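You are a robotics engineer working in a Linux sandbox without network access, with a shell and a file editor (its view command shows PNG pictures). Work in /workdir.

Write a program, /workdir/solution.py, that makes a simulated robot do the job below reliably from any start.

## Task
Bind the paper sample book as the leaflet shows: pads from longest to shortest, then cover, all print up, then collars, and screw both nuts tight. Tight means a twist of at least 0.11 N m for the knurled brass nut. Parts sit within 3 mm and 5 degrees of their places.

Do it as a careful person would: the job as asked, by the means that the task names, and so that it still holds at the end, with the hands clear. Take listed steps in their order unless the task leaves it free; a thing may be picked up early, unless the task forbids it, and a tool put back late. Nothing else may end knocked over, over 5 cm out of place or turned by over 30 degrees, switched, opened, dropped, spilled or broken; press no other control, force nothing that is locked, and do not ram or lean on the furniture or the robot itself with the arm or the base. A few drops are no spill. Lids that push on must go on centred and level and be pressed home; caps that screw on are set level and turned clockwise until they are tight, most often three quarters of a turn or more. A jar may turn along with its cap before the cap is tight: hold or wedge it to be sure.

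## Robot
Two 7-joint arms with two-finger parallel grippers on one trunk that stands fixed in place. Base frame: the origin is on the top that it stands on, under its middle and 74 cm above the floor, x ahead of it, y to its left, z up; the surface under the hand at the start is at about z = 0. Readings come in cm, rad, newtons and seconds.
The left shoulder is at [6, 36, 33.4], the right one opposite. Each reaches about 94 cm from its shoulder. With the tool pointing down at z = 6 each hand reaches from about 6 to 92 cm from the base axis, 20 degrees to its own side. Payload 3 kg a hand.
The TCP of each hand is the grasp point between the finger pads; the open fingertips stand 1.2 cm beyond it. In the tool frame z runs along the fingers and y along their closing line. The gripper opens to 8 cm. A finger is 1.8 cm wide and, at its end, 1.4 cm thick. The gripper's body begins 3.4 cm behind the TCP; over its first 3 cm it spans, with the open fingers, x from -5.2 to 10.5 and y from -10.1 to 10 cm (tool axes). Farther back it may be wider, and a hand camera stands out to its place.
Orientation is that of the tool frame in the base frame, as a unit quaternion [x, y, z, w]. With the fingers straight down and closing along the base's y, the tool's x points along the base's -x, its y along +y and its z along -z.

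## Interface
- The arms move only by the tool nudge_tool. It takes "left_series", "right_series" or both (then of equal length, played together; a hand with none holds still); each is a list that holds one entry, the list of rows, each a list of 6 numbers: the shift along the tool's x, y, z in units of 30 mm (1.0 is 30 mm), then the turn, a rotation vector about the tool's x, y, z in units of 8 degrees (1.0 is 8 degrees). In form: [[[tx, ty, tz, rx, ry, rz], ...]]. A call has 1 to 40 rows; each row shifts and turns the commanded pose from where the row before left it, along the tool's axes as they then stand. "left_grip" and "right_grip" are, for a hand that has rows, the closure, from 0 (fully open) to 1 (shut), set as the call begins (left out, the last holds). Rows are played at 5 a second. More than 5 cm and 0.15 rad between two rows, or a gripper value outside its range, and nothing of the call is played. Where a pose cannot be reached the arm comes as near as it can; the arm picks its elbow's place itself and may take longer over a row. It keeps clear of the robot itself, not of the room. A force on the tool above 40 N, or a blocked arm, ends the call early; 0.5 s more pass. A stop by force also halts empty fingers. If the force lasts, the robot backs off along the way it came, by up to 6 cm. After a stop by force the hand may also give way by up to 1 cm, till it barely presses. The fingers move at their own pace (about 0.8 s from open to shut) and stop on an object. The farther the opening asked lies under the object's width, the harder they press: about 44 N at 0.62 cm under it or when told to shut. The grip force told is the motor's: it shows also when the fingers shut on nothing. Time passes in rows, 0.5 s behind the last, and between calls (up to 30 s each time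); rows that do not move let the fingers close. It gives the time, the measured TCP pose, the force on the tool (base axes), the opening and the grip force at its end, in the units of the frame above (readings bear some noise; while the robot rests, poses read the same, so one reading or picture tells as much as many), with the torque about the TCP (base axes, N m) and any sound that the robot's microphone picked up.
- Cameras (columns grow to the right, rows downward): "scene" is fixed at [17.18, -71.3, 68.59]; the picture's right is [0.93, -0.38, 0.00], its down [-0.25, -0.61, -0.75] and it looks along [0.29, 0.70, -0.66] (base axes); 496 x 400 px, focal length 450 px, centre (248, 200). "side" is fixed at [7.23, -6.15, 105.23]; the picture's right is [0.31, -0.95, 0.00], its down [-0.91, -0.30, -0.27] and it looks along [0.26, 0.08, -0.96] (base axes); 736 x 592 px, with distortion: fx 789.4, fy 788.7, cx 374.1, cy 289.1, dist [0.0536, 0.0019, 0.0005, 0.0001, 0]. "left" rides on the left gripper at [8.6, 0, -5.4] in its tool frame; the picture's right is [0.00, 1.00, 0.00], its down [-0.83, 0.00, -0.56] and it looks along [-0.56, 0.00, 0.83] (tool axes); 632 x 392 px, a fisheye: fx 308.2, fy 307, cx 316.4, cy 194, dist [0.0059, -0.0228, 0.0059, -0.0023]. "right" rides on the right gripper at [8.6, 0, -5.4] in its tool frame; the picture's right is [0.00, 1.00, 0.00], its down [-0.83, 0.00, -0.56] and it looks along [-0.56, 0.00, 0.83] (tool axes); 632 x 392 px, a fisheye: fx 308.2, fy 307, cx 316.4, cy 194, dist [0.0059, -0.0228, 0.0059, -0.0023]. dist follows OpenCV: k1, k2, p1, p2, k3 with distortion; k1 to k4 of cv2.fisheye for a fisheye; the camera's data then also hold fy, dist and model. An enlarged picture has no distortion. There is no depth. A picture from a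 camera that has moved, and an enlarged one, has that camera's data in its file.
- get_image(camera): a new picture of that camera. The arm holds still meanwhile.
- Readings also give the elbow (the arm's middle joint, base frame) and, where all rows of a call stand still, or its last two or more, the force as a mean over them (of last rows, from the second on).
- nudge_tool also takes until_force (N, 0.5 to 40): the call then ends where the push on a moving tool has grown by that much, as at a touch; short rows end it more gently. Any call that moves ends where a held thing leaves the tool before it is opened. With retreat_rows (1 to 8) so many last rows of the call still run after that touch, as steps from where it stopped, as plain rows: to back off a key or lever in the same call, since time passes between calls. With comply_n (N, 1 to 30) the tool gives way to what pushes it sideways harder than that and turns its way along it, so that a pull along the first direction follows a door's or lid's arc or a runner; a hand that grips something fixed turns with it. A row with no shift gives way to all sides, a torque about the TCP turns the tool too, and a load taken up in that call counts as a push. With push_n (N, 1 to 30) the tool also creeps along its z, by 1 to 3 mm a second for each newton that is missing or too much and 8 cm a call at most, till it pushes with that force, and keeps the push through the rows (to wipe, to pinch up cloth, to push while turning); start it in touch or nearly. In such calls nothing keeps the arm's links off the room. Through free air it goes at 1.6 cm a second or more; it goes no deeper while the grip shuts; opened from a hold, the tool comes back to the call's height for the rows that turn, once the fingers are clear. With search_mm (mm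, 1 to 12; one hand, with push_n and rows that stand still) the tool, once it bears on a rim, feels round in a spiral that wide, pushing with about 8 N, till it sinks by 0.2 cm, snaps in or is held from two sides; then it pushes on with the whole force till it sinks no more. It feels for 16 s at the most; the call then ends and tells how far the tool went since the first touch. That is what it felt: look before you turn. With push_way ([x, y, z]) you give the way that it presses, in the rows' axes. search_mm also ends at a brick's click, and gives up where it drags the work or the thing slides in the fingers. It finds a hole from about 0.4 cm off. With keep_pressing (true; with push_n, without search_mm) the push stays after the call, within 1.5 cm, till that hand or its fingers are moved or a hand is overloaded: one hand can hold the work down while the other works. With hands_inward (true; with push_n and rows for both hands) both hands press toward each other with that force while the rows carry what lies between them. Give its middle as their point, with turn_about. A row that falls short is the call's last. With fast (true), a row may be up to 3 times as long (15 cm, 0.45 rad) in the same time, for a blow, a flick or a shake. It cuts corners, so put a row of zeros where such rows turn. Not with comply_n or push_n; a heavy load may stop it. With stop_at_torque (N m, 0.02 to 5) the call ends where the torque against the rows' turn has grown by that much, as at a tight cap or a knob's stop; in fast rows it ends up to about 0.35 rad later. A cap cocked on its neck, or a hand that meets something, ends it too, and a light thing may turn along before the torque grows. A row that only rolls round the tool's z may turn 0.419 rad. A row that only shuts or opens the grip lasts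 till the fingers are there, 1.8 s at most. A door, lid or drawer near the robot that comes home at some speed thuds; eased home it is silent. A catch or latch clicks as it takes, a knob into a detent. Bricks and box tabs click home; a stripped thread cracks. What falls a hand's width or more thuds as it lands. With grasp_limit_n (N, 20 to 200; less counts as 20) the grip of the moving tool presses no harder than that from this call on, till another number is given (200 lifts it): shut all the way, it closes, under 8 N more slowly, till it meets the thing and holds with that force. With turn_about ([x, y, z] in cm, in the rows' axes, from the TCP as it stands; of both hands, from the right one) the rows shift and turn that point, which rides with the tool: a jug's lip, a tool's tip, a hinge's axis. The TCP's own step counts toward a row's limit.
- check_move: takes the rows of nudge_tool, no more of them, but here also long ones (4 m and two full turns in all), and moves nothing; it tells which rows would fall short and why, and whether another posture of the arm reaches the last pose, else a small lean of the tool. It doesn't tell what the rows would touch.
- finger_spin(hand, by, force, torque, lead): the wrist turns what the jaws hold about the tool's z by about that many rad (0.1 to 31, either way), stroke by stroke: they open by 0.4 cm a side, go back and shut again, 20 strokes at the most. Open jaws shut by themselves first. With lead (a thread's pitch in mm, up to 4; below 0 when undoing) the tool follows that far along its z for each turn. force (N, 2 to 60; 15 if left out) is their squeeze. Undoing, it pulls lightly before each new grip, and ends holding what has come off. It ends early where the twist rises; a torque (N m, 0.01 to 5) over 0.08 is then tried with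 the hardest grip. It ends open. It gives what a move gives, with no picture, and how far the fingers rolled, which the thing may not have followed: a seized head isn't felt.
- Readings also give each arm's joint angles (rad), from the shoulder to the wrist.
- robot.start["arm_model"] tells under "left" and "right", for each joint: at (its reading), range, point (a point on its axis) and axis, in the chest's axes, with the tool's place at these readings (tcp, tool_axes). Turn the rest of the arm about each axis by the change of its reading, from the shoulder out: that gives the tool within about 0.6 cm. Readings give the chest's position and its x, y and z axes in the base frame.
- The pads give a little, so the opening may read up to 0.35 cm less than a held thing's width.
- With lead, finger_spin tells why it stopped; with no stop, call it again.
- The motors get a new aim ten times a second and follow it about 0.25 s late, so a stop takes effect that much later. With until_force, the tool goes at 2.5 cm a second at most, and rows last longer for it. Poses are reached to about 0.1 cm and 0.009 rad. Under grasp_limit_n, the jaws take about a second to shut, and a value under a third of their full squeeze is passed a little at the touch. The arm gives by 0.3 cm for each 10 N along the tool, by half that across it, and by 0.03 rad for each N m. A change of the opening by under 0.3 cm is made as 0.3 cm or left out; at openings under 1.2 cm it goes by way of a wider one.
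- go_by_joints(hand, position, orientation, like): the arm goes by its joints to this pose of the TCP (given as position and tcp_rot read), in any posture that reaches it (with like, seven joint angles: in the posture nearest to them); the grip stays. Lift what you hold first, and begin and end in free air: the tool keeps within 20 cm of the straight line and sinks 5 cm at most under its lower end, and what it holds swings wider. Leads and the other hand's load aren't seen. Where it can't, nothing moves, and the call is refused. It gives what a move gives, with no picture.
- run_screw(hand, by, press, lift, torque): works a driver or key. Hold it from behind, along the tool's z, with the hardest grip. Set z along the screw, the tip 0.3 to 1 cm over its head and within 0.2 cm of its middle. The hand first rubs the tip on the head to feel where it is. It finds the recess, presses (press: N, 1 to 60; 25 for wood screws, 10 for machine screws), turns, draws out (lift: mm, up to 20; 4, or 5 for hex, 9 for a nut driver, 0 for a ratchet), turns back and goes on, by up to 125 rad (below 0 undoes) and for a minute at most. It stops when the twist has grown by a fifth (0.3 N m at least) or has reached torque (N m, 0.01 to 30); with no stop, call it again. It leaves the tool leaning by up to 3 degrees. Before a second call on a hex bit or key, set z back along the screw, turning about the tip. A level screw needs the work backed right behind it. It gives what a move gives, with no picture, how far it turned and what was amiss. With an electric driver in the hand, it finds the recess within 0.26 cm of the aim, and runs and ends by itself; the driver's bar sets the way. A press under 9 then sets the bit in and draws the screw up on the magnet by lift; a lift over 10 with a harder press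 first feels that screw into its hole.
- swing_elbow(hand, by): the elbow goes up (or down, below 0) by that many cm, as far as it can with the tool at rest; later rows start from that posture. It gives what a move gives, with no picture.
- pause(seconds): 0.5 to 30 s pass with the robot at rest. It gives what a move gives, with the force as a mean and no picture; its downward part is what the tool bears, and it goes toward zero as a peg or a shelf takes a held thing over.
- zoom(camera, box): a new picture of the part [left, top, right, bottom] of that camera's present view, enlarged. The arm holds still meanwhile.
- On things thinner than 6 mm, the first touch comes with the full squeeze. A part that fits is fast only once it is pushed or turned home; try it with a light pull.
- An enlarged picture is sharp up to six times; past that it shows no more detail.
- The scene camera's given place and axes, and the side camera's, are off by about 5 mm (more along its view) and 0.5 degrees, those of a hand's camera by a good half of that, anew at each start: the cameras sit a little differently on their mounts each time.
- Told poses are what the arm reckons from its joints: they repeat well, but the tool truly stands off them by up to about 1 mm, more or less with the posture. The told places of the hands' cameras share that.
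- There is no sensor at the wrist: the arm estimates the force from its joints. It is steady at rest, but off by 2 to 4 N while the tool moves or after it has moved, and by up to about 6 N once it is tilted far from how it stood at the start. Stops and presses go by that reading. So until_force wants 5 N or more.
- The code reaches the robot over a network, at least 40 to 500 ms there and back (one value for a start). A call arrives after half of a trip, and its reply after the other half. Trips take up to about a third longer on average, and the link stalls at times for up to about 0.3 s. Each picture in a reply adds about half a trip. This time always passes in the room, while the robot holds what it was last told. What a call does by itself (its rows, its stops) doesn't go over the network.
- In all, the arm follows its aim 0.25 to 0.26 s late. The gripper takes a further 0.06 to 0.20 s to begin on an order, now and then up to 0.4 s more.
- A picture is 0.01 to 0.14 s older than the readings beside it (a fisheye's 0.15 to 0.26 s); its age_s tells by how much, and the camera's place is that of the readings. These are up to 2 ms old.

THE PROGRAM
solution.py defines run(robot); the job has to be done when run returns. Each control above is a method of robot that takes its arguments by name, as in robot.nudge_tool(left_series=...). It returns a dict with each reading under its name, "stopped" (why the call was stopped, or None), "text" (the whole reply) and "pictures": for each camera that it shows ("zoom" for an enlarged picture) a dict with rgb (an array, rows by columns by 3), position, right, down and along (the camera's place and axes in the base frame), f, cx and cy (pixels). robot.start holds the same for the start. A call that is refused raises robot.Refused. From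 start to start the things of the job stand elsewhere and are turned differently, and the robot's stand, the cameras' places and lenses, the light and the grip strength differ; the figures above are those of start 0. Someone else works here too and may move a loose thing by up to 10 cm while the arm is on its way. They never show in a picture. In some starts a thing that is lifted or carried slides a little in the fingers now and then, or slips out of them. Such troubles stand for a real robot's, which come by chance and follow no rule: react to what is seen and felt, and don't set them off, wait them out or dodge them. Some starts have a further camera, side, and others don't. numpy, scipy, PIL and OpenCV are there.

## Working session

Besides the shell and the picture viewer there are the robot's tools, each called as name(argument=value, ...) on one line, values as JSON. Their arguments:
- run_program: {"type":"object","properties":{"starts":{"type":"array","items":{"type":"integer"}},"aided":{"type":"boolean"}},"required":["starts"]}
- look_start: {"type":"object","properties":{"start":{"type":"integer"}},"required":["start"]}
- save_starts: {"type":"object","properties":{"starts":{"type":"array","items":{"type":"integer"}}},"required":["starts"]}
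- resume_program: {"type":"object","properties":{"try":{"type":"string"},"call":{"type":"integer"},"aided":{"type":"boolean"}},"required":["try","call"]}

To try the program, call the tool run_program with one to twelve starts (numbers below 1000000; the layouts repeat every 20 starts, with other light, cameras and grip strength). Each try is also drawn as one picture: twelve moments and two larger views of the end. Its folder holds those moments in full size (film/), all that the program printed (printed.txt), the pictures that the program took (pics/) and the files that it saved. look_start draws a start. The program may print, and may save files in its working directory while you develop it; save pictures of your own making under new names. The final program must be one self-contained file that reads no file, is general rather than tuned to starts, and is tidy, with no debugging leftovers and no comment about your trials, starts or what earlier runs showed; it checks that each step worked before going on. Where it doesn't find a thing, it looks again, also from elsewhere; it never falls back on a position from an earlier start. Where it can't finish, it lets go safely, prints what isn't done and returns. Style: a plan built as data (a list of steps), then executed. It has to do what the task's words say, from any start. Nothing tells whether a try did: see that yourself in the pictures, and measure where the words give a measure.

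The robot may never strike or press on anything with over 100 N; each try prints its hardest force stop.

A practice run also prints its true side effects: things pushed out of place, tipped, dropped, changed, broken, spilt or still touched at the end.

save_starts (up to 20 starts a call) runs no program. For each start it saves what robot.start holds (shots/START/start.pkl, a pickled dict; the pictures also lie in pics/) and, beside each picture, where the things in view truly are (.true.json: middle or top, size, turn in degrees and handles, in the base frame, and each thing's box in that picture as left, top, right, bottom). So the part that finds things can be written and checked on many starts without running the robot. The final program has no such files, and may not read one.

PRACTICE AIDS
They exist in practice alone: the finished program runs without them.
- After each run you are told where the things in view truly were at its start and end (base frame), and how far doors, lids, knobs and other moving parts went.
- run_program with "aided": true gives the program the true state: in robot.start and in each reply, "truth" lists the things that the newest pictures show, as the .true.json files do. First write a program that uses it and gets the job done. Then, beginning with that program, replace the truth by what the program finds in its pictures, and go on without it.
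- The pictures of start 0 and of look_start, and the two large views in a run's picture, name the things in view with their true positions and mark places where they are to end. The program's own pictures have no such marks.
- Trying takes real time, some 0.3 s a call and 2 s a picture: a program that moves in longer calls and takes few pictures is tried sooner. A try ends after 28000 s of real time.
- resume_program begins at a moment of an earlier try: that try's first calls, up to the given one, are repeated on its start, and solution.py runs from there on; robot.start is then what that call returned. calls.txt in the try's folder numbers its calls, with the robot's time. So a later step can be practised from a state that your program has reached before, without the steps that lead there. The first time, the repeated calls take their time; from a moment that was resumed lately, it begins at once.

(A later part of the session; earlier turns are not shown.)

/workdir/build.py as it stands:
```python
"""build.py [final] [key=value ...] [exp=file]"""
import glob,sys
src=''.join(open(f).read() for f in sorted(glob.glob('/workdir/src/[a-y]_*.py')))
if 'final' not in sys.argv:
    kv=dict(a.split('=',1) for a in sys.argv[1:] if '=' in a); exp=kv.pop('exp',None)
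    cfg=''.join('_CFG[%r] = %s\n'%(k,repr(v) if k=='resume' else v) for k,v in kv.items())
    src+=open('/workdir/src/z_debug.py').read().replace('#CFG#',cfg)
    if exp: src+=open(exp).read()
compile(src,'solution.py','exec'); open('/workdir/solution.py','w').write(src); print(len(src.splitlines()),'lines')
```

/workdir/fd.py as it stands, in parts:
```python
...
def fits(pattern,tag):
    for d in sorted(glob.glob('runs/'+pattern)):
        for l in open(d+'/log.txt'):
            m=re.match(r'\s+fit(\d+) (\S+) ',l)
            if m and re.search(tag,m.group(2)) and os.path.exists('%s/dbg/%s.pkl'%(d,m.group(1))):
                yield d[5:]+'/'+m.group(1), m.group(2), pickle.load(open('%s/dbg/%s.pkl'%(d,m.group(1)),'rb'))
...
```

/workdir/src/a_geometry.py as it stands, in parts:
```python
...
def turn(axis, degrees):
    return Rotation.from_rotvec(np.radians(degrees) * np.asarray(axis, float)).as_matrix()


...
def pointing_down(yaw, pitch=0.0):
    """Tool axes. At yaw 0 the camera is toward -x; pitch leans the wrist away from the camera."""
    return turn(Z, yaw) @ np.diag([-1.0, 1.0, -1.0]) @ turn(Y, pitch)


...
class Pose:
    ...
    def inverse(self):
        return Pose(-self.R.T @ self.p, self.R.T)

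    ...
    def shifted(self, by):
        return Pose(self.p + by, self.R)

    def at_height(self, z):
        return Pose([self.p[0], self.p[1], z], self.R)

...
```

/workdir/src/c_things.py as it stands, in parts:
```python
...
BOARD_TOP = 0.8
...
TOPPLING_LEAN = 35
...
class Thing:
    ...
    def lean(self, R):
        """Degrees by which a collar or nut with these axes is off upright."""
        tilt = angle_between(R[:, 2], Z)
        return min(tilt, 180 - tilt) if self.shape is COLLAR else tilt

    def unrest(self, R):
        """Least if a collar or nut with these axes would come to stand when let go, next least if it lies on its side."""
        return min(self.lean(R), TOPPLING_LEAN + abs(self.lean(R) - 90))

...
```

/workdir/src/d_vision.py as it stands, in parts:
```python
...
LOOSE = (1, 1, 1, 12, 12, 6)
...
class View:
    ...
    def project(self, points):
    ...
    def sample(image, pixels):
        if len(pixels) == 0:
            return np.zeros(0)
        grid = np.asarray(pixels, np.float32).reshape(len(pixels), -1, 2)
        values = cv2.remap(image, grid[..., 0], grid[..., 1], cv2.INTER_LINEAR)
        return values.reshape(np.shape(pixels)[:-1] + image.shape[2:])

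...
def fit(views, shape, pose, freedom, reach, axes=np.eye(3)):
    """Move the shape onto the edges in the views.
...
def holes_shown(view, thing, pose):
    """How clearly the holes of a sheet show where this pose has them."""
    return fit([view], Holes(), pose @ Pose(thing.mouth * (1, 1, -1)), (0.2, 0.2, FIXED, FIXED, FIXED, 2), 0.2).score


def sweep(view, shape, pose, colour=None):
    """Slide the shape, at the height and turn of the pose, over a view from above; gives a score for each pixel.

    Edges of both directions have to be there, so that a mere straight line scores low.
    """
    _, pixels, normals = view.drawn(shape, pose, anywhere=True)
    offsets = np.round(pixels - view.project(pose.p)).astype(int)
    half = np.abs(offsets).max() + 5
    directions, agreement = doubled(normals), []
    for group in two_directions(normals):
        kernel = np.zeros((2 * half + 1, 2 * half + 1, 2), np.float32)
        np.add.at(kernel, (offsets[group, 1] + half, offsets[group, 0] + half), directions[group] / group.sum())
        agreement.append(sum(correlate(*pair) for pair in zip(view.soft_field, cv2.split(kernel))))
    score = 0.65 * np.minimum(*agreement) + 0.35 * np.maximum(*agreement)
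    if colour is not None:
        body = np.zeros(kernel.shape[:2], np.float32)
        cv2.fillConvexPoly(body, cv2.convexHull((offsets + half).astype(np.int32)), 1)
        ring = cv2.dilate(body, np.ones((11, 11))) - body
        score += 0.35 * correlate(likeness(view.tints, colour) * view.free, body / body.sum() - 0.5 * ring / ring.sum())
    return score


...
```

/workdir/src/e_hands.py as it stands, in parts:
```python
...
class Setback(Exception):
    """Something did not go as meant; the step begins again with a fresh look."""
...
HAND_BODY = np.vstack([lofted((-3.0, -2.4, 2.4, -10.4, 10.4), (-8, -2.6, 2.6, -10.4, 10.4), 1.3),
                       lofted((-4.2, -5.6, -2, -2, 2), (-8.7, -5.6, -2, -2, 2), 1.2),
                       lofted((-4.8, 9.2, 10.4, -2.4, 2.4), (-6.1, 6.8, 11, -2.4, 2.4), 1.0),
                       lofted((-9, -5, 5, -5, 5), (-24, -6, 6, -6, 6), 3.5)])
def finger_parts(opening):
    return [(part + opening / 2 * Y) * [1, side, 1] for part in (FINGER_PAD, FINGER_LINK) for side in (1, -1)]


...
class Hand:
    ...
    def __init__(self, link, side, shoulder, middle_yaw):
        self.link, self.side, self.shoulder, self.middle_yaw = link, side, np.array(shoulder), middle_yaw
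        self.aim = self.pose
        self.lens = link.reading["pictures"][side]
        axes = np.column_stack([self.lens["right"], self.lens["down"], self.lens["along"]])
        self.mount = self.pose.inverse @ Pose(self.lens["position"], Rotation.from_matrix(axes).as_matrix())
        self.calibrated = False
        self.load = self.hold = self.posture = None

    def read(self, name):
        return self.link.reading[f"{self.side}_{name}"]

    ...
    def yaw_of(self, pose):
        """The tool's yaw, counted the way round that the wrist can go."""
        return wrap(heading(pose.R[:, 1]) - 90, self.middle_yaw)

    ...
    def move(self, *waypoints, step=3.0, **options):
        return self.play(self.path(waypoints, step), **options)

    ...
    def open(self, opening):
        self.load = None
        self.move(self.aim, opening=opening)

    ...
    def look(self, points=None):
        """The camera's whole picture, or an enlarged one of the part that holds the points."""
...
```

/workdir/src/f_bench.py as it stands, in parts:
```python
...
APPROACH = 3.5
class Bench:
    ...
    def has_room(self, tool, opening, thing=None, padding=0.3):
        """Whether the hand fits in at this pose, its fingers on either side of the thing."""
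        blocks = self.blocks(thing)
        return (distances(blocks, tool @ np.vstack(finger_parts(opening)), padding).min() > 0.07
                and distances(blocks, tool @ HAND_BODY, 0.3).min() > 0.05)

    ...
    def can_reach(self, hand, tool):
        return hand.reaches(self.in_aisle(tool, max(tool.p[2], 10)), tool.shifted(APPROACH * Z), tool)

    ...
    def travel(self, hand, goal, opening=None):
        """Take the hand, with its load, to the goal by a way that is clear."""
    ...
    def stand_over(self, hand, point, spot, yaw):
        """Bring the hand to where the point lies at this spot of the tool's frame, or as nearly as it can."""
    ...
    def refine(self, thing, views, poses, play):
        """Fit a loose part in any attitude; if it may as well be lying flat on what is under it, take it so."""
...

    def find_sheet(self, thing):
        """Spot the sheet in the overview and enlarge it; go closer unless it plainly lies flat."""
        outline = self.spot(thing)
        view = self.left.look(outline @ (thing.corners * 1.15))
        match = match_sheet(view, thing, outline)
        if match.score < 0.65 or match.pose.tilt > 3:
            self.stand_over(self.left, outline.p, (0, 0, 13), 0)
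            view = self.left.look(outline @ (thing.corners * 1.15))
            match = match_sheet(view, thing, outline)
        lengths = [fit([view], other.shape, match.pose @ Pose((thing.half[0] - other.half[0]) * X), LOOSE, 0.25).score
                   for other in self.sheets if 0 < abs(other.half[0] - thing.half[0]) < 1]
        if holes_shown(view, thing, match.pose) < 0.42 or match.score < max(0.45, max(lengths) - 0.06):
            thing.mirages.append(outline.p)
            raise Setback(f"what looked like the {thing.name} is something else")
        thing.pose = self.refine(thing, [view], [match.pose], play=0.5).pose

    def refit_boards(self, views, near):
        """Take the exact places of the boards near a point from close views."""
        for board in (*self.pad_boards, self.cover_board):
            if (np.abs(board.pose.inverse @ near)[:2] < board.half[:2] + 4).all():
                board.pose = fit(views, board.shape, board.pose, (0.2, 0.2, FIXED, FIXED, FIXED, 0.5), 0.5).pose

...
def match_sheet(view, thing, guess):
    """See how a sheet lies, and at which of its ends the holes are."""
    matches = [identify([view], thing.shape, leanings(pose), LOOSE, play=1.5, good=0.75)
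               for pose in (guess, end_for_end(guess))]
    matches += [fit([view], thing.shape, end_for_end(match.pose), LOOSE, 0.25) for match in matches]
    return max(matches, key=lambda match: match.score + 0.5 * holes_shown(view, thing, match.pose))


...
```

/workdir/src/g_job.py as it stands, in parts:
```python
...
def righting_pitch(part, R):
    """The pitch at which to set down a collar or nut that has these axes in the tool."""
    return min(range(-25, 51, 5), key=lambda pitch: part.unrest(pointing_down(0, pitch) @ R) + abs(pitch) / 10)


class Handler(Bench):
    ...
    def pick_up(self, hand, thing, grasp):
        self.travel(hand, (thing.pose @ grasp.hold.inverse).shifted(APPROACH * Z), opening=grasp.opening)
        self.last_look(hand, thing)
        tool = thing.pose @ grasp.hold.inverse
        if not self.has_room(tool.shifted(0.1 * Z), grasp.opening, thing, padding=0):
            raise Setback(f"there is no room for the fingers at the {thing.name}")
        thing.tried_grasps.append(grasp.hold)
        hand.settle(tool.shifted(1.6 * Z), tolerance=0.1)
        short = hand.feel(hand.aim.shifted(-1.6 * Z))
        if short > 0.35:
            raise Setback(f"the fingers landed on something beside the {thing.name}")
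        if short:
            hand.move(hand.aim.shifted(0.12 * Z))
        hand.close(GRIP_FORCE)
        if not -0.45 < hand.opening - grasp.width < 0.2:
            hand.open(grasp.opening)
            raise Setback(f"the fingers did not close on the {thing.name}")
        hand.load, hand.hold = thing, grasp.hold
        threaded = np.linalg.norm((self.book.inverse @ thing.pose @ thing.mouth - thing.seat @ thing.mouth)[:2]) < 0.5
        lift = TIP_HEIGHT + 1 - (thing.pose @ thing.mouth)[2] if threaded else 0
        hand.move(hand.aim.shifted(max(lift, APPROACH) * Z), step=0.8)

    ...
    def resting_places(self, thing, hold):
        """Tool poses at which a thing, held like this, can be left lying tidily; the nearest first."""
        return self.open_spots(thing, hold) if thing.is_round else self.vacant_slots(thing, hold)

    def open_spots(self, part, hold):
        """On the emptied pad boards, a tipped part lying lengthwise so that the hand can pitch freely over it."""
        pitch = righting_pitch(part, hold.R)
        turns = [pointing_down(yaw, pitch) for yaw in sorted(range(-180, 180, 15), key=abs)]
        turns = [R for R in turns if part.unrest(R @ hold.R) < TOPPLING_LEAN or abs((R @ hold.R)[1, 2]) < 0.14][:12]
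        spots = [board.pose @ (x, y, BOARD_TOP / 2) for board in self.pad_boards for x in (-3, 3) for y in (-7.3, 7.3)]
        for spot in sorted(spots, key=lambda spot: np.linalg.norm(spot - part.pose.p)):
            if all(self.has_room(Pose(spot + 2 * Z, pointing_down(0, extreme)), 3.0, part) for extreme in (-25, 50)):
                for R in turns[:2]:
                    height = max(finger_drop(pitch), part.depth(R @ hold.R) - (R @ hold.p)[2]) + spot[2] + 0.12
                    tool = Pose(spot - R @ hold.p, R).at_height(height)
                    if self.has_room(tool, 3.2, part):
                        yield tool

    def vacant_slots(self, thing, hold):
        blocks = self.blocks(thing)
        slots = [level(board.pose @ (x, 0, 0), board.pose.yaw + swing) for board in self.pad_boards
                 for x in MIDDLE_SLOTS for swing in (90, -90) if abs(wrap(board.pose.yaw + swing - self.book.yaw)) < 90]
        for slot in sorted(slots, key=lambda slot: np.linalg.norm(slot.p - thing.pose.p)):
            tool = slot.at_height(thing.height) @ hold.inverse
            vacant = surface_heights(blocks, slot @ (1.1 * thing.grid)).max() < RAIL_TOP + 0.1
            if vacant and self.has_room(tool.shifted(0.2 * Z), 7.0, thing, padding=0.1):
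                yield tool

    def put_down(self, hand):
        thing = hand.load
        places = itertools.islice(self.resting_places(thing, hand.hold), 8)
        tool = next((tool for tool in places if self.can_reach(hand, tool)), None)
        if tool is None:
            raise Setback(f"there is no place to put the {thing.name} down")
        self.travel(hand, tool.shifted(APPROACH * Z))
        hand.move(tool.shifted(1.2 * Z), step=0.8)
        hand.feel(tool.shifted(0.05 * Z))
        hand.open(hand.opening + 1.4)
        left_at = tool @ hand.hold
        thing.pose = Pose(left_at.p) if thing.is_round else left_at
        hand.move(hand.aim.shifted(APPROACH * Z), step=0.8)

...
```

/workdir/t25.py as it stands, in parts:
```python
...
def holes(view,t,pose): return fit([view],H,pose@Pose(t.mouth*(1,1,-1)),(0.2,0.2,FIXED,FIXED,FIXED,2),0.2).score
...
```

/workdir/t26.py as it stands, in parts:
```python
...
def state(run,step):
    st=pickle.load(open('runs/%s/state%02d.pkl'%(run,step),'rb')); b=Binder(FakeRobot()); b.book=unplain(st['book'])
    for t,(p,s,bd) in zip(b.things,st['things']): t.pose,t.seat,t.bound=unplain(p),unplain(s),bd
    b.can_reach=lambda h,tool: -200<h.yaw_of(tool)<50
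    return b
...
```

View /tmp/m.png

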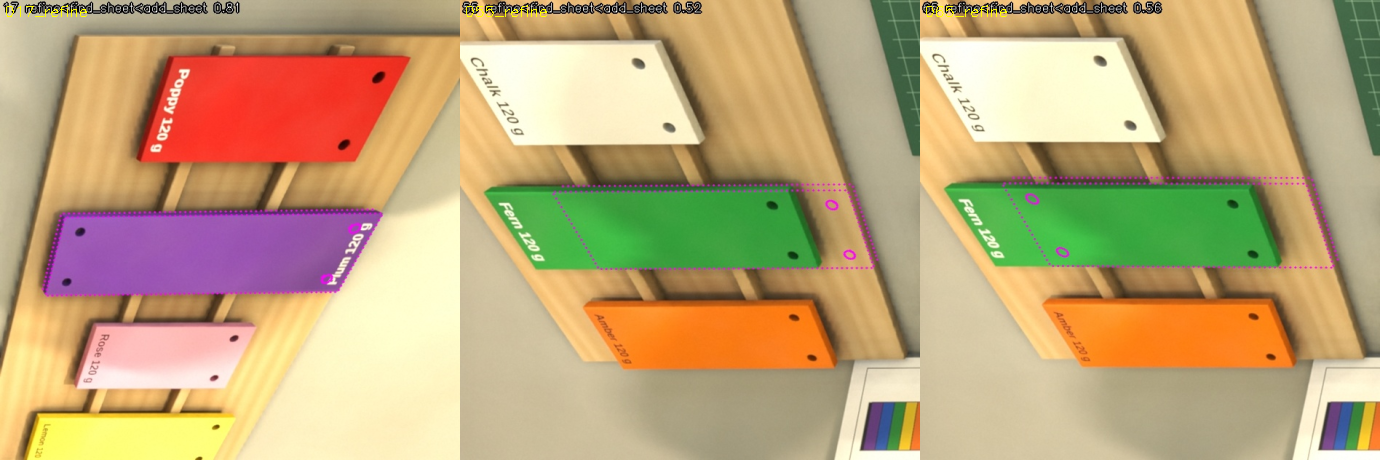

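```bash
cd /workdir && python3 - <<'EOF'
p='src/f_bench.py'; s=open(p).read()
old=s[s.index("    def find_sheet(self, thing):"):s.index("    def refit_boards")]
new='''    def find_sheet(self, thing):
        """Spot the sheet in the overview and enlarge it; go closer unless it plainly lies flat."""
        outline = self.spot(thing)
        for close, least, most_tilt in ((False, 0.65, 3), (True, 0.45, 60)):
            if close:
                self.stand_over(self.left, outline.p, (4, 0, 13), (outline.yaw + 45) % 180 - 135)
            view = self.left.look(outline @ (thing.corners * 1.15))
            pose, score = match_sheet(view, thing, outline)
            rivals = [fit([view], other.shape, pose @ Pose((thing.half[0] - other.half[0]) * X), LOOSE, 0.25).score
                      for other in self.sheets if 0 < abs(other.half[0] - thing.half[0]) < 1]
            if (score > max(least, max(rivals) - 0.03) and pose.tilt < most_tilt
                    and holes_shown(view, thing, pose) > 0.42 and shows_print(view, thing, pose)):
                thing.pose = self.refine(thing, [view], [pose], play=0.5).pose
                return
        thing.mirages.append(outline.p)
        raise Setback(f"the {thing.name} is not to be seen lying print up")

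'''
s=s.replace(old,new); open(p,'w').write(s)

p='src/d_vision.py'; s=open(p).read()
s=s.replace('''def sweep(view, shape, pose, colour=None):''','''def shows_print(view, thing, pose):
    """Whether there is lettering near the end of a sheet that has no holes."""
    zone = itertools.product(np.linspace(0.4, 3, 40) - thing.half[0], np.linspace(-2, 2, 40), thing.half[2:])
    strength = np.linalg.norm(view.sample(view.edge_field, view.project(pose @ list(zone))), axis=1)
    return np.sqrt(np.percentile(strength, 95)) > 2.5 * view.faint


def sweep(view, shape, pose, colour=None):''')
open(p,'w').write(s)

p='src/e_hands.py'; s=open(p).read()
s=s.replace("self.load = self.hold = self.posture = None","self.load = self.hold = self.taken_at = self.posture = None")
open(p,'w').write(s)

p='src/g_job.py'; s=open(p).read()
s=s.replace("hand.load, hand.hold = thing, grasp.hold","hand.load, hand.hold, hand.taken_at = thing, grasp.hold, hand.aim")
old=s[s.index("    def open_spots("):s.index("    def vacant_slots")]
new='''    def open_spots(self, part, hold):
        """On the emptied pad boards, a tipped part lying lengthwise so that the hand can pitch freely over it."""
        pitch = righting_pitch(part, hold.R)
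        turns = [pointing_down(yaw, pitch) for yaw in sorted(range(-180, 180, 15), key=abs)]
        turns = [R for R in turns if part.unrest(R @ hold.R) < TOPPLING_LEAN or abs((R @ hold.R)[1, 2]) < 0.14]
        solid = np.vstack([HAND_BODY, *finger_parts(3.2), hold @ part.shape.rings[:, :3]])
        spots = [board.pose @ (x, y, BOARD_TOP / 2) for board in self.pad_boards for x in (-3, 3) for y in (-7.3, 7.3)]
        for spot in sorted(spots, key=lambda spot: np.linalg.norm(spot - part.pose.p)):
            if all(self.has_room(Pose(spot + 2 * Z, pointing_down(0, extreme)), 3.0, part) for extreme in (-25, 50)):
                for R in turns[:2]:
                    tool = Pose(spot - R @ hold.p, R).at_height(spot[2] + 0.12 - (solid @ R[2]).min())
                    if self.has_room(tool, 3.2, part):
                        yield tool

'''
s=s.replace(old,new)
old=s[s.index("    def put_down(self, hand):"):s.index("        self.travel(hand, tool.shifted(APPROACH * Z))\n        hand.move(tool.shifted(1.2")]
new='''    def put_down(self, hand):
        """Leave the load at a tidy place or, failing that, where it was taken from."""
        thing = hand.load
        places = itertools.islice(self.resting_places(thing, hand.hold), 12)
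        tool = next((tool for tool in places if self.can_reach(hand, tool)), hand.taken_at)
'''
s=s.replace(old,new)
open(p,'w').write(s)
EOF
python3 build.py final
cat > t32.py <<'EOF'
from t26 import *
b=state('034_start42',11); P=b.collars[1]; P.pose=Pose((33.53,-19.0,1.5),turn(Y,90))
F=[F for n,tag,F in fits('034_start42','check_load')][-1]
tool=Pose((34.29,-18.97,5.94),pointing_down(180,-25)); hold=tool.inverse@Pose(*F['pose']); print(hold.p,hold.R[:,2],righting_pitch(P,hold.R))
b.left.load=P
for t in b.resting_places(P,hold): print(t.p,b.left.yaw_of(t),(t@hold).p,P.lean((t@hold).R))
EOF
python3 t32.py; python3 t26.py
```

```text
1664 lines
[-0.197  0.009  1.13 ] [-0.905  0.002  0.424] 50
[ 34.269 -19.194   2.509] 0.0 [ 33.529 -19.185   1.633] 14.890357188839744
[ 34.359 -33.794   2.509] 0.0 [ 33.62  -33.785   1.633] 14.890357188839744
[ 34.332 -33.985   2.509] -15.0 [ 33.62  -33.785   1.633] 14.890357188839744
[ 40.359 -33.757   2.509] 0.0 [ 39.62  -33.748   1.633] 14.890357188839744
[ 40.332 -33.948   2.509] -15.0 [ 39.62  -33.748   1.633] 14.890357188839744
[34.042 23.168  2.509] 0.0 [33.303 23.177  1.633] 14.890357188839744
[34.014 22.977  2.509] -15.0 [33.303 23.177  1.633] 14.890357188839744
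[34.004 37.768  2.509] 0.0 [33.265 37.777  1.633] 14.890357188839744
[40.004 37.784  2.509] 0.0 [39.265 37.793  1.633] 14.890357188839744
033_start42 collar [40.018 -5.094  0.707] axis [ 1.    -0.016 -0.003] board [44.669  2.285] 5184 0.3 1.1s
    cost 3.24 [0.75 0.   0.95] w1.50 o2.50 yaw -181 pitch -25 ->  [ 34.808 -19.145   2.51 ] yaw 0 50 lean 15
033_start43 collar [39.661  2.592  0.674] axis [-0.999  0.046 -0.006] board [44.091  2.036] 5156 0.3 0.5s
    cost 3.20 [0.75 0.   0.95] w1.50 o2.50 yaw -183 pitch -25 ->  [34.577 23.236  2.51 ] yaw 0 50 lean 15
033_start54 collar [39.635 -0.254  0.764] axis [-0.721  0.021  0.692] board [43.803  2.214] 5632 0.3 1.5s
    cost 1.40 [-0.75  0.    0.7 ] w1.50 o2.50 yaw -2 pitch 0 ->  [ 33.313 -18.912   2.461] yaw 0 45 lean 1
033_start57 collar [ 42.008 -12.218   0.776] axis [ 0.132 -0.73   0.671] board [43.708  2.   ] 5666 0.3 2.1s
    cost 1.88 [-0.25  0.    1.2 ] w1.50 o2.50 yaw -80 pitch 30 ->  [ 32.675 -19.366   2.43 ] yaw 0 -20 lean 2
033_start50 nut [ 48.886 -12.98    0.825] axis [ 0.552 -0.834  0.002] board [44.289  1.901] 6460 0.4 4.3s
    cost 5.14 [0.   0.   1.45] w1.44 o2.44 yaw 34 pitch -0 ->  [ 33.696 -19.257   3.268] yaw -90 0 lean 90
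033_start52 nut [49.33  2.65  0.82] axis [ 0.997  0.076 -0.   ] board [43.856  1.907] 6250 0.3 0.4s
    cost 3.10 [0.  0.  0.7] w1.80 o2.80 yaw 4 pitch 0 ->  [33.325 23.063  2.517] yaw 0 0 lean 90
033_start59 nut [ 38.058 -11.226   0.971] axis [ 0.153 -0.028  0.988] board [43.598 -2.826] 4056 0.3 0.2s
    cost 0.39 [0.25 0.   0.7 ] w1.80 o2.80 yaw -190 pitch 0 ->  [ 33.759 -25.726   2.336] yaw 0 10 lean 1
033_start58 collar [39.553 -5.598  0.782] axis [-0.66   0.049  0.75 ] board [43.605 -2.859] 5652 0.3 6.2s
    cost 3.82 [-0.75  0.    0.95] w1.50 o2.50 yaw -4 pitch 30 ->  [ 33.744 -23.584   2.751] yaw 0 50 lean 21
033_start58 collar [41.552 -1.659  1.258] axis [ 0.008 -0.006  1.   ] board [43.605 -2.859] 9604 0.3 1.4s
    cost 0.65 [0.   0.   0.95] w1.50 o2.50 yaw -38 pitch -0 ->  [32.507 18.842  2.277] yaw 0 0 lean 1
```

```bash
cd /workdir && python3 build.py limit=9000 && df -h /workdir | tail -1 && free -m | head -2
```

```text
1785 lines
/dev/vda        252G  4.9G   77G   6% /
               total        used        free      shared  buff/cache   available
Mem:            3984         348        3380          13         492        3635
```

run_program(starts=[42,52,54,57,58,50,63,64], aided=true)

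```text
start 42: the program ran to its end; ended at 1396 s after 799 calls; force stops 0; side effects: none; picture: runs/035_start42/film.png
truly, at the start (base frame, cm): back board with posts middle [29.5, 2.0, 3.9], turned -90.0 degrees; purple paper pad middle [32.2, 30.5, 1.9], turned -90.0 degrees; blue paper pad middle [40.8, -26.5, 1.9], turned -90.0 degrees; green paper pad middle [23.6, -26.5, 1.9], turned -90.0 degrees; yellow paper pad middle [49.4, 30.5, 1.9], turned -90.0 degrees; orange paper pad middle [49.4, -26.5, 1.9], turned -90.0 degrees; red paper pad middle [23.6, 30.5, 1.9], turned -90.0 degrees; pink paper pad middle [40.8, 30.5, 1.9], turned -90.0 degrees; white paper pad middle [32.2, -26.5, 1.9], turned -90.0 degrees; front cover middle [45.3, 10.7, 1.8], turned -93.0 degrees; steel collar middle [40.1, -5.1, 0.7], turned -91.0 degrees; steel collar middle [42.8, -8.5, 1.2], turned -74.0 degrees; knurled brass nut middle [48.1, -3.8, 1.5], turned -80.0 degrees; knurled brass nut middle [42.0, 2.9, 1.5], turned -87.0 degrees; sample book leaflet middle [62.6, 2.0, 13.3], turned -90.0 degrees; right pad board middle [36.5, -26.5, 0.8], turned -90.0 degrees
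truly, at the end (base frame, cm): back board with posts middle [29.6, 2.3, 3.9], turned -90.0 degrees; purple paper pad middle [29.5, 2.5, 1.0], turned -90.0 degrees; blue paper pad middle [29.6, 3.2, 1.6], turned -90.0 degrees; green paper pad middle [29.5, 3.9, 2.2], turned -90.0 degrees; yellow paper pad middle [29.5, 4.6, 2.8], turned -90.0 degrees; orange paper pad middle [29.5, 5.3, 3.3], turned -90.0 degrees; red paper pad middle [29.6, 6.0, 3.9], turned -90.0 degrees; pink paper pad middle [29.6, 6.7, 4.5], turned -89.0 degrees; white paper pad middle [29.6, 7.4, 5.1], turned -89.0 degrees; front cover middle [29.5, 8.1, 5.6], turned -90.0 degrees; steel collar middle [31.3, 11.1, 6.1], turned -17.0 degrees; steel collar middle [27.7, 11.1, 6.1], turned -103.0 degrees; knurled brass nut middle [27.7, 11.1, 7.2], turned 139.0 degrees; knurled brass nut middle [31.3, 11.1, 7.2], turned 68.0 degrees; teal t-shirt middle [43.4, -58.0, 3.0], its own corners (two of the hem, then the upper outer ends) [[35.6, -55.9, 0.2], [42.2, -60.9, 0.5], [42.1, -66.6, 0.1], [37.8, -49.1, 0.1]], the middle of its top edge [53.2, -60.5, 0.9], 18% lying open
The first nut stood a twist of 0.26 N m.
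The second nut stood a twist of 0.26 N m.
The book is bound and both nuts are tight.

start 52: the program ran to its end; ended at 1386 s after 908 calls; force stops 0; side effects: none; picture: runs/035_start52/film.png
truly, at the start (base frame, cm): back board with posts middle [29.5, 2.0, 3.9], turned -90.0 degrees; purple paper pad middle [32.2, 30.5, 1.9], turned -90.0 degrees; blue paper pad middle [40.8, -26.5, 1.9], turned -90.0 degrees; green paper pad middle [23.6, -26.5, 1.9], turned -90.0 degrees; yellow paper pad middle [49.4, 30.5, 1.9], turned -90.0 degrees; orange paper pad middle [49.4, -26.5, 1.9], turned -90.0 degrees; red paper pad middle [23.6, 30.5, 1.9], turned -90.0 degrees; pink paper pad middle [40.8, 30.5, 1.9], turned -90.0 degrees; white paper pad middle [32.2, -26.5, 1.9], turned -90.0 degrees; front cover middle [44.0, 10.5, 1.8], turned -90.0 degrees; steel collar middle [43.8, 17.0, 0.4], turned 70.0 degrees; steel collar middle [49.7, 16.1, 0.4], turned -142.0 degrees; knurled brass nut middle [38.9, -6.5, 0.7], turned -7.0 degrees; knurled brass nut middle [49.3, 2.7, 0.9], turned -86.0 degrees; sample book leaflet middle [62.6, 2.0, 13.3], turned -90.0 degrees; left pad board middle [36.5, 30.5, 0.8], turned -90.0 degrees
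truly, at the end (base frame, cm): back board with posts middle [29.4, 2.2, 3.9], turned -91.0 degrees; purple paper pad middle [29.4, 2.4, 1.0], turned -91.0 degrees; blue paper pad middle [29.4, 3.1, 1.6], turned -91.0 degrees; green paper pad middle [29.4, 3.8, 2.2], turned -91.0 degrees; yellow paper pad middle [29.4, 4.4, 2.8], turned -91.0 degrees; orange paper pad middle [29.4, 5.2, 3.4], turned -91.0 degrees; red paper pad middle [29.4, 5.9, 4.0], turned -91.0 degrees; pink paper pad middle [29.5, 6.6, 4.5], turned -91.0 degrees; white paper pad middle [29.5, 7.3, 5.1], turned -91.0 degrees; front cover middle [29.5, 7.9, 5.6], turned -91.0 degrees; steel collar middle [27.7, 11.0, 6.1], turned 118.0 degrees; steel collar middle [31.3, 10.9, 6.1], turned 177.0 degrees; knurled brass nut middle [27.7, 11.0, 7.3], turned -79.0 degrees; knurled brass nut middle [31.3, 11.0, 7.2], turned -23.0 degrees; teal t-shirt middle [43.3, -58.0, 3.0], its own corners (two of the hem, then the upper outer ends) [[35.6, -55.9, 0.2], [42.2, -60.9, 0.5], [42.1, -66.6, 0.1], [37.8, -49.1, 0.1]], the middle of its top edge [53.2, -60.5, 0.9], 18% lying open
The first nut stood a twist of 0.19 N m.
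The second nut stood a twist of 0.18 N m.
The book is bound and both nuts are tight.

start 54: the program ran to its end; ended at 1114 s after 750 calls; force stops 0; side effects: none; picture: runs/035_start54/film.png
truly, at the start (base frame, cm): back board with posts middle [29.5, 2.0, 3.9], turned -90.0 degrees; purple paper pad middle [32.2, 30.5, 1.9], turned -90.0 degrees; blue paper pad middle [40.8, -26.5, 1.9], turned -90.0 degrees; green paper pad middle [23.6, -26.5, 1.9], turned -90.0 degrees; yellow paper pad middle [49.4, 30.5, 1.9], turned -90.0 degrees; orange paper pad middle [49.4, -26.5, 1.9], turned -90.0 degrees; red paper pad middle [23.6, 30.5, 1.9], turned -90.0 degrees; pink paper pad middle [40.8, 30.5, 1.9], turned -90.0 degrees; white paper pad middle [32.2, -26.5, 1.9], turned -90.0 degrees; front cover middle [44.0, 10.5, 1.8], turned -90.0 degrees; steel collar middle [49.5, 2.8, 0.4], turned -174.0 degrees; steel collar middle [39.7, -0.2, 0.8], turned 72.0 degrees; knurled brass nut middle [39.2, -6.2, 0.7], turned -18.0 degrees; knurled brass nut middle [49.1, -6.2, 0.7], turned 131.0 degrees; sample book leaflet middle [62.6, 2.0, 13.3], turned -90.0 degrees; left pad board middle [36.5, 30.5, 0.8], turned -90.0 degrees
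truly, at the end (base frame, cm): back board with posts middle [29.5, 2.5, 3.9], turned -91.0 degrees; purple paper pad middle [29.5, 2.7, 1.0], turned -91.0 degrees; blue paper pad middle [29.5, 3.4, 1.6], turned -91.0 degrees; green paper pad middle [29.5, 4.1, 2.2], turned -91.0 degrees; yellow paper pad middle [29.6, 4.8, 2.8], turned -91.0 degrees; orange paper pad middle [29.6, 5.5, 3.4], turned -91.0 degrees; red paper pad middle [29.5, 6.2, 3.9], turned -91.0 degrees; pink paper pad middle [29.6, 6.9, 4.5], turned -91.0 degrees; white paper pad middle [29.6, 7.6, 5.1], turned -91.0 degrees; front cover middle [29.6, 8.3, 5.6], turned -91.0 degrees; steel collar middle [27.9, 11.3, 6.1], turned 147.0 degrees; steel collar middle [31.5, 11.3, 6.1], turned 26.0 degrees; knurled brass nut middle [31.5, 11.3, 7.2], turned 150.0 degrees; knurled brass nut middle [27.9, 11.4, 7.2], turned -12.0 degrees; teal t-shirt middle [43.4, -58.0, 3.0], its own corners (two of the hem, then the upper outer ends) [[35.6, -55.9, 0.2], [42.2, -60.9, 0.5], [42.1, -66.6, 0.1], [37.8, -49.1, 0.1]], the middle of its top edge [53.2, -60.5, 0.9], 18% lying open
The first nut stood a twist of 0.31 N m.
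The second nut stood a twist of 0.22 N m.
The book is bound and both nuts are tight.

start 57: the program ran to its end; ended at 1225 s after 800 calls; force stops 0; side effects: none; picture: runs/035_start57/film.png
truly, at the start (base frame, cm): back board with posts middle [29.5, 2.0, 3.9], turned -90.0 degrees; purple paper pad middle [32.2, 30.5, 1.9], turned -90.0 degrees; blue paper pad middle [40.8, -26.5, 1.9], turned -90.0 degrees; green paper pad middle [23.6, -26.5, 1.9], turned -90.0 degrees; yellow paper pad middle [49.4, 30.5, 1.9], turned -90.0 degrees; orange paper pad middle [49.4, -26.5, 1.9], turned -90.0 degrees; red paper pad middle [23.6, 30.5, 1.9], turned -90.0 degrees; pink paper pad middle [40.8, 30.5, 1.9], turned -90.0 degrees; white paper pad middle [32.2, -26.5, 1.9], turned -90.0 degrees; front cover middle [44.0, 10.5, 1.8], turned -90.0 degrees; steel collar middle [42.0, -12.1, 0.8], turned -154.0 degrees; steel collar middle [38.4, -13.1, 0.4], turned 39.0 degrees; knurled brass nut middle [40.4, 3.7, 1.5], turned 45.0 degrees; knurled brass nut middle [49.4, 15.8, 0.7], turned 157.0 degrees; sample book leaflet middle [62.6, 2.0, 13.3], turned -90.0 degrees; right pad board middle [36.5, -26.5, 0.8], turned -90.0 degrees
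truly, at the end (base frame, cm): back board with posts middle [29.2, 1.8, 3.9], turned -90.0 degrees; purple paper pad middle [29.2, 2.1, 1.0], turned -90.0 degrees; blue paper pad middle [29.2, 2.7, 1.6], turned -90.0 degrees; green paper pad middle [29.2, 3.4, 2.2], turned -90.0 degrees; yellow paper pad middle [29.2, 4.1, 2.8], turned -90.0 degrees; orange paper pad middle [29.2, 4.8, 3.4], turned -90.0 degrees; red paper pad middle [29.2, 5.5, 3.9], turned -90.0 degrees; pink paper pad middle [29.2, 6.2, 4.5], turned -90.0 degrees; white paper pad middle [29.2, 6.9, 5.1], turned -91.0 degrees; front cover middle [29.2, 7.6, 5.6], turned -90.0 degrees; steel collar middle [27.5, 10.6, 6.1], turned -107.0 degrees; steel collar middle [31.0, 10.6, 6.1], turned 88.0 degrees; knurled brass nut middle [27.4, 10.6, 7.2], turned -72.0 degrees; knurled brass nut middle [31.0, 10.6, 7.2], turned 2.0 degrees; teal t-shirt middle [43.4, -58.0, 3.0], its own corners (two of the hem, then the upper outer ends) [[35.6, -55.9, 0.2], [42.2, -60.9, 0.5], [42.1, -66.6, 0.1], [37.8, -49.1, 0.1]], the middle of its top edge [53.2, -60.5, 0.9], 18% lying open
The first nut stood a twist of 0.18 N m.
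The second nut stood a twist of 0.20 N m.
The book is bound and both nuts are tight.

start 58: the program ran to its end; ended at 1040 s after 843 calls; force stops 0; side effects: none; picture: runs/035_start58/film.png
truly, at the start (base frame, cm): back board with posts middle [29.5, -3.0, 3.9], turned -90.0 degrees; purple paper pad middle [31.9, 26.1, 1.9], turned -89.0 degrees; blue paper pad middle [41.0, -30.8, 1.9], turned -90.0 degrees; green paper pad middle [23.8, -31.0, 1.9], turned -89.0 degrees; yellow paper pad middle [49.1, 26.3, 1.9], turned -89.0 degrees; orange paper pad middle [49.6, -30.7, 1.9], turned -89.0 degrees; red paper pad middle [23.3, 26.0, 1.9], turned -89.0 degrees; pink paper pad middle [40.5, 26.2, 1.9], turned -89.0 degrees; white paper pad middle [32.4, -30.9, 1.9], turned -89.0 degrees; front cover middle [44.0, 5.5, 1.8], turned -90.0 degrees; steel collar middle [41.7, -1.7, 1.2], turned 47.0 degrees; steel collar middle [39.6, -5.6, 0.8], turned -109.0 degrees; knurled brass nut middle [48.8, -2.4, 0.7], turned 133.0 degrees; knurled brass nut middle [46.2, -15.1, 1.5], turned -54.0 degrees; sample book leaflet middle [62.6, -2.1, 13.3], turned -89.0 degrees; left pad board middle [36.2, 26.1, 0.8], turned -90.0 degrees
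truly, at the end (base frame, cm): back board with posts middle [29.4, -2.7, 3.9], turned -91.0 degrees; purple paper pad middle [29.4, -2.5, 1.0], turned -91.0 degrees; blue paper pad middle [29.4, -1.8, 1.6], turned -91.0 degrees; green paper pad middle [29.4, -1.1, 2.2], turned -91.0 degrees; yellow paper pad middle [29.4, -0.4, 2.8], turned -91.0 degrees; orange paper pad middle [29.5, 0.4, 3.3], turned -91.0 degrees; red paper pad middle [29.5, 1.0, 3.9], turned -91.0 degrees; pink paper pad middle [29.5, 1.7, 4.5], turned -91.0 degrees; white paper pad middle [29.6, 2.4, 5.1], turned -90.0 degrees; front cover middle [29.5, 3.1, 5.6], turned -91.0 degrees; steel collar middle [27.8, 6.1, 6.1], turned 6.0 degrees; steel collar middle [31.4, 6.1, 6.1], turned -154.0 degrees; knurled brass nut middle [27.8, 6.2, 7.2], turned -16.0 degrees; knurled brass nut middle [31.4, 6.1, 7.2], turned 104.0 degrees; teal t-shirt middle [43.4, -63.0, 3.0], its own corners (two of the hem, then the upper outer ends) [[35.6, -60.9, 0.2], [42.2, -65.9, 0.5], [42.1, -71.6, 0.1], [37.8, -54.1, 0.1]], the middle of its top edge [53.2, -65.5, 0.9], 18% lying open
The first nut stood a twist of 0.16 N m.
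The second nut stood a twist of 0.19 N m.
The book is bound and both nuts are tight.

start 50: the program ran to its end; ended at 1189 s after 807 calls; force stops 0; side effects: none; picture: runs/035_start50/film.png
truly, at the start (base frame, cm): back board with posts middle [29.5, 2.0, 3.9], turned -90.0 degrees; purple paper pad middle [32.2, 30.5, 1.9], turned -90.0 degrees; blue paper pad middle [40.8, -26.5, 1.9], turned -90.0 degrees; green paper pad middle [23.6, -26.5, 1.9], turned -90.0 degrees; yellow paper pad middle [49.4, 30.5, 1.9], turned -90.0 degrees; orange paper pad middle [49.4, -26.5, 1.9], turned -90.0 degrees; red paper pad middle [23.6, 30.5, 1.9], turned -90.0 degrees; pink paper pad middle [40.8, 30.5, 1.9], turned -90.0 degrees; white paper pad middle [32.2, -26.5, 1.9], turned -90.0 degrees; front cover middle [44.0, 10.5, 1.8], turned -90.0 degrees; steel collar middle [41.1, -12.5, 0.4], turned -54.0 degrees; steel collar middle [47.3, -1.8, 1.2], turned 77.0 degrees; knurled brass nut middle [49.8, 10.9, 0.7], turned 92.0 degrees; knurled brass nut middle [48.9, -13.0, 0.9], turned -146.0 degrees; sample book leaflet middle [62.6, 2.0, 13.3], turned -90.0 degrees; right pad board middle [36.5, -26.5, 0.8], turned -90.0 degrees
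truly, at the end (base frame, cm): back board with posts middle [29.6, 2.1, 3.9], turned -91.0 degrees; purple paper pad middle [29.6, 2.2, 1.0], turned -91.0 degrees; blue paper pad middle [29.6, 2.9, 1.6], turned -91.0 degrees; green paper pad middle [29.7, 3.7, 2.2], turned -91.0 degrees; yellow paper pad middle [29.7, 4.4, 2.8], turned -91.0 degrees; orange paper pad middle [29.7, 5.1, 3.3], turned -91.0 degrees; red paper pad middle [29.7, 5.8, 3.9], turned -91.0 degrees; pink paper pad middle [29.7, 6.4, 4.5], turned -91.0 degrees; white paper pad middle [29.8, 7.1, 5.1], turned -91.0 degrees; front cover middle [29.8, 7.8, 5.6], turned -91.0 degrees; steel collar middle [28.1, 10.9, 6.1], turned -7.0 degrees; steel collar middle [31.7, 10.8, 6.1], turned 26.0 degrees; knurled brass nut middle [28.0, 10.9, 7.2], turned -60.0 degrees; knurled brass nut middle [31.6, 10.8, 7.2], turned -30.0 degrees; teal t-shirt middle [43.3, -58.0, 3.0], its own corners (two of the hem, then the upper outer ends) [[35.6, -55.9, 0.2], [42.2, -60.9, 0.5], [42.1, -66.6, 0.1], [37.8, -49.1, 0.1]], the middle of its top edge [53.2, -60.5, 0.9], 18% lying open
The first nut stood a twist of 0.18 N m.
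The second nut stood a twist of 0.28 N m.
The book is bound and both nuts are tight.

start 63: the program ran to its end; ended at 1066 s after 763 calls; force stops 0; side effects: none; picture: runs/035_start63/film.png
truly, at the start (base frame, cm): back board with posts middle [29.5, 2.0, 3.9], turned -90.0 degrees; purple paper pad middle [32.2, 30.5, 1.9], turned -90.0 degrees; blue paper pad middle [40.8, -26.5, 1.9], turned -90.0 degrees; green paper pad middle [23.6, -26.5, 1.9], turned -90.0 degrees; yellow paper pad middle [49.4, 30.5, 1.9], turned -90.0 degrees; orange paper pad middle [49.4, -26.5, 1.9], turned -90.0 degrees; red paper pad middle [23.6, 30.5, 1.9], turned -90.0 degrees; pink paper pad middle [40.8, 30.5, 1.9], turned -90.0 degrees; white paper pad middle [32.2, -26.5, 1.9], turned -90.0 degrees; front cover middle [44.0, 10.5, 1.8], turned -90.0 degrees; steel collar middle [39.7, 2.6, 0.7], turned 87.0 degrees; steel collar middle [49.0, -12.7, 0.4], turned 134.0 degrees; knurled brass nut middle [49.0, -4.4, 0.7], turned 35.0 degrees; knurled brass nut middle [38.3, -3.2, 0.7], turned -31.0 degrees; sample book leaflet middle [62.6, 2.0, 13.3], turned -90.0 degrees; left pad board middle [36.5, 30.5, 0.8], turned -90.0 degrees
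truly, at the end (base frame, cm): back board with posts middle [29.5, 2.0, 3.9], turned -90.0 degrees; purple paper pad middle [29.5, 2.1, 1.0], turned -90.0 degrees; blue paper pad middle [29.5, 2.9, 1.6], turned -90.0 degrees; green paper pad middle [29.5, 3.6, 2.2], turned -90.0 degrees; yellow paper pad middle [29.5, 4.3, 2.8], turned -90.0 degrees; orange paper pad middle [29.5, 4.9, 3.4], turned -90.0 degrees; red paper pad middle [29.5, 5.6, 3.9], turned -90.0 degrees; pink paper pad middle [29.5, 6.4, 4.5], turned -90.0 degrees; white paper pad middle [29.5, 7.0, 5.1], turned -90.0 degrees; front cover middle [29.6, 7.7, 5.6], turned -90.0 degrees; steel collar middle [31.3, 10.8, 6.1], turned -63.0 degrees; steel collar middle [27.8, 10.8, 6.1], turned 94.0 degrees; knurled brass nut middle [31.3, 10.8, 7.2], turned -171.0 degrees; knurled brass nut middle [27.7, 10.8, 7.2], turned 172.0 degrees; teal t-shirt middle [43.3, -58.0, 3.0], its own corners (two of the hem, then the upper outer ends) [[35.6, -55.9, 0.2], [42.2, -60.9, 0.5], [42.1, -66.6, 0.1], [37.8, -49.1, 0.1]], the middle of its top edge [53.2, -60.5, 0.9], 18% lying open
The first nut stood a twist of 0.29 N m.
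The second nut stood a twist of 0.24 N m.
The book is bound and both nuts are tight.

start 64: the program ran to its end; ended at 790 s after 612 calls; force stops 0; side effects: none; picture: runs/035_start64/film.png
truly, at the start (base frame, cm): back board with posts middle [29.5, -3.0, 3.9], turned -90.0 degrees; purple paper pad middle [32.2, 25.5, 1.9], turned -90.0 degrees; blue paper pad middle [40.8, -31.5, 1.9], turned -90.0 degrees; green paper pad middle [23.6, -31.5, 1.9], turned -90.0 degrees; yellow paper pad middle [49.4, 25.5, 1.9], turned -90.0 degrees; orange paper pad middle [49.4, -31.5, 1.9], turned -90.0 degrees; red paper pad middle [23.6, 25.5, 1.9], turned -90.0 degrees; pink paper pad middle [40.8, 25.5, 1.9], turned -90.0 degrees; white paper pad middle [32.2, -31.5, 1.9], turned -90.0 degrees; front cover middle [44.0, 5.5, 1.8], turned -90.0 degrees; steel collar middle [39.2, -7.0, 0.4], turned 12.0 degrees; steel collar middle [41.9, 12.3, 0.4], turned -18.0 degrees; knurled brass nut middle [41.3, -11.5, 1.5], turned -43.0 degrees; knurled brass nut middle [49.3, -17.0, 0.7], turned -2.0 degrees; sample book leaflet middle [62.6, -3.0, 13.3], turned -90.0 degrees; left pad board middle [36.5, 25.5, 0.8], turned -90.0 degrees
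truly, at the end (base frame, cm): back board with posts middle [29.6, -3.1, 3.9], turned -89.0 degrees; purple paper pad middle [29.6, -2.9, 1.0], turned -89.0 degrees; blue paper pad middle [29.5, -2.2, 1.6], turned -89.0 degrees; green paper pad middle [29.5, -1.5, 2.2], turned -89.0 degrees; yellow paper pad middle [29.5, -0.8, 2.8], turned -89.0 degrees; orange paper pad middle [29.5, -0.1, 3.4], turned -89.0 degrees; red paper pad middle [29.4, 0.6, 4.0], turned -89.0 degrees; pink paper pad middle [29.5, 1.3, 4.6], turned -89.0 degrees; white paper pad middle [29.3, 2.0, 5.2], turned -90.0 degrees; front cover middle [29.4, 2.7, 5.6], turned -90.0 degrees; steel collar middle [33.5, -26.0, 1.2], turned 15.0 degrees; steel collar middle [41.9, 12.3, 0.4], turned -18.0 degrees; knurled brass nut middle [41.3, -11.5, 1.5], turned -43.0 degrees; knurled brass nut middle [49.3, -17.0, 0.7], turned -2.0 degrees; teal t-shirt middle [43.3, -63.0, 3.0], its own corners (two of the hem, then the upper outer ends) [[35.6, -60.9, 0.2], [42.2, -65.9, 0.5], [42.1, -71.6, 0.1], [37.8, -54.1, 0.1]], the middle of its top edge [53.2, -65.5, 0.9], 18% lying open
put on the orange pad: the orange pad hides the posts
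put on the first collar: the fingers landed on something beside the collar
put on the first collar: the fingers landed on something beside the collar
put on the first collar: the fingers landed on something beside the collar
put on the first collar: the fingers landed on something beside the collar
put on the first collar: the fingers landed on something beside the collar
put on the first collar: the fingers landed on something beside the collar
Not done: put on the first collar; put on the second collar; put on the first nut; put on the second nut; run the first nut down; run the second nut down; tighten the first nut; tighten the second nut; take the hands away
```

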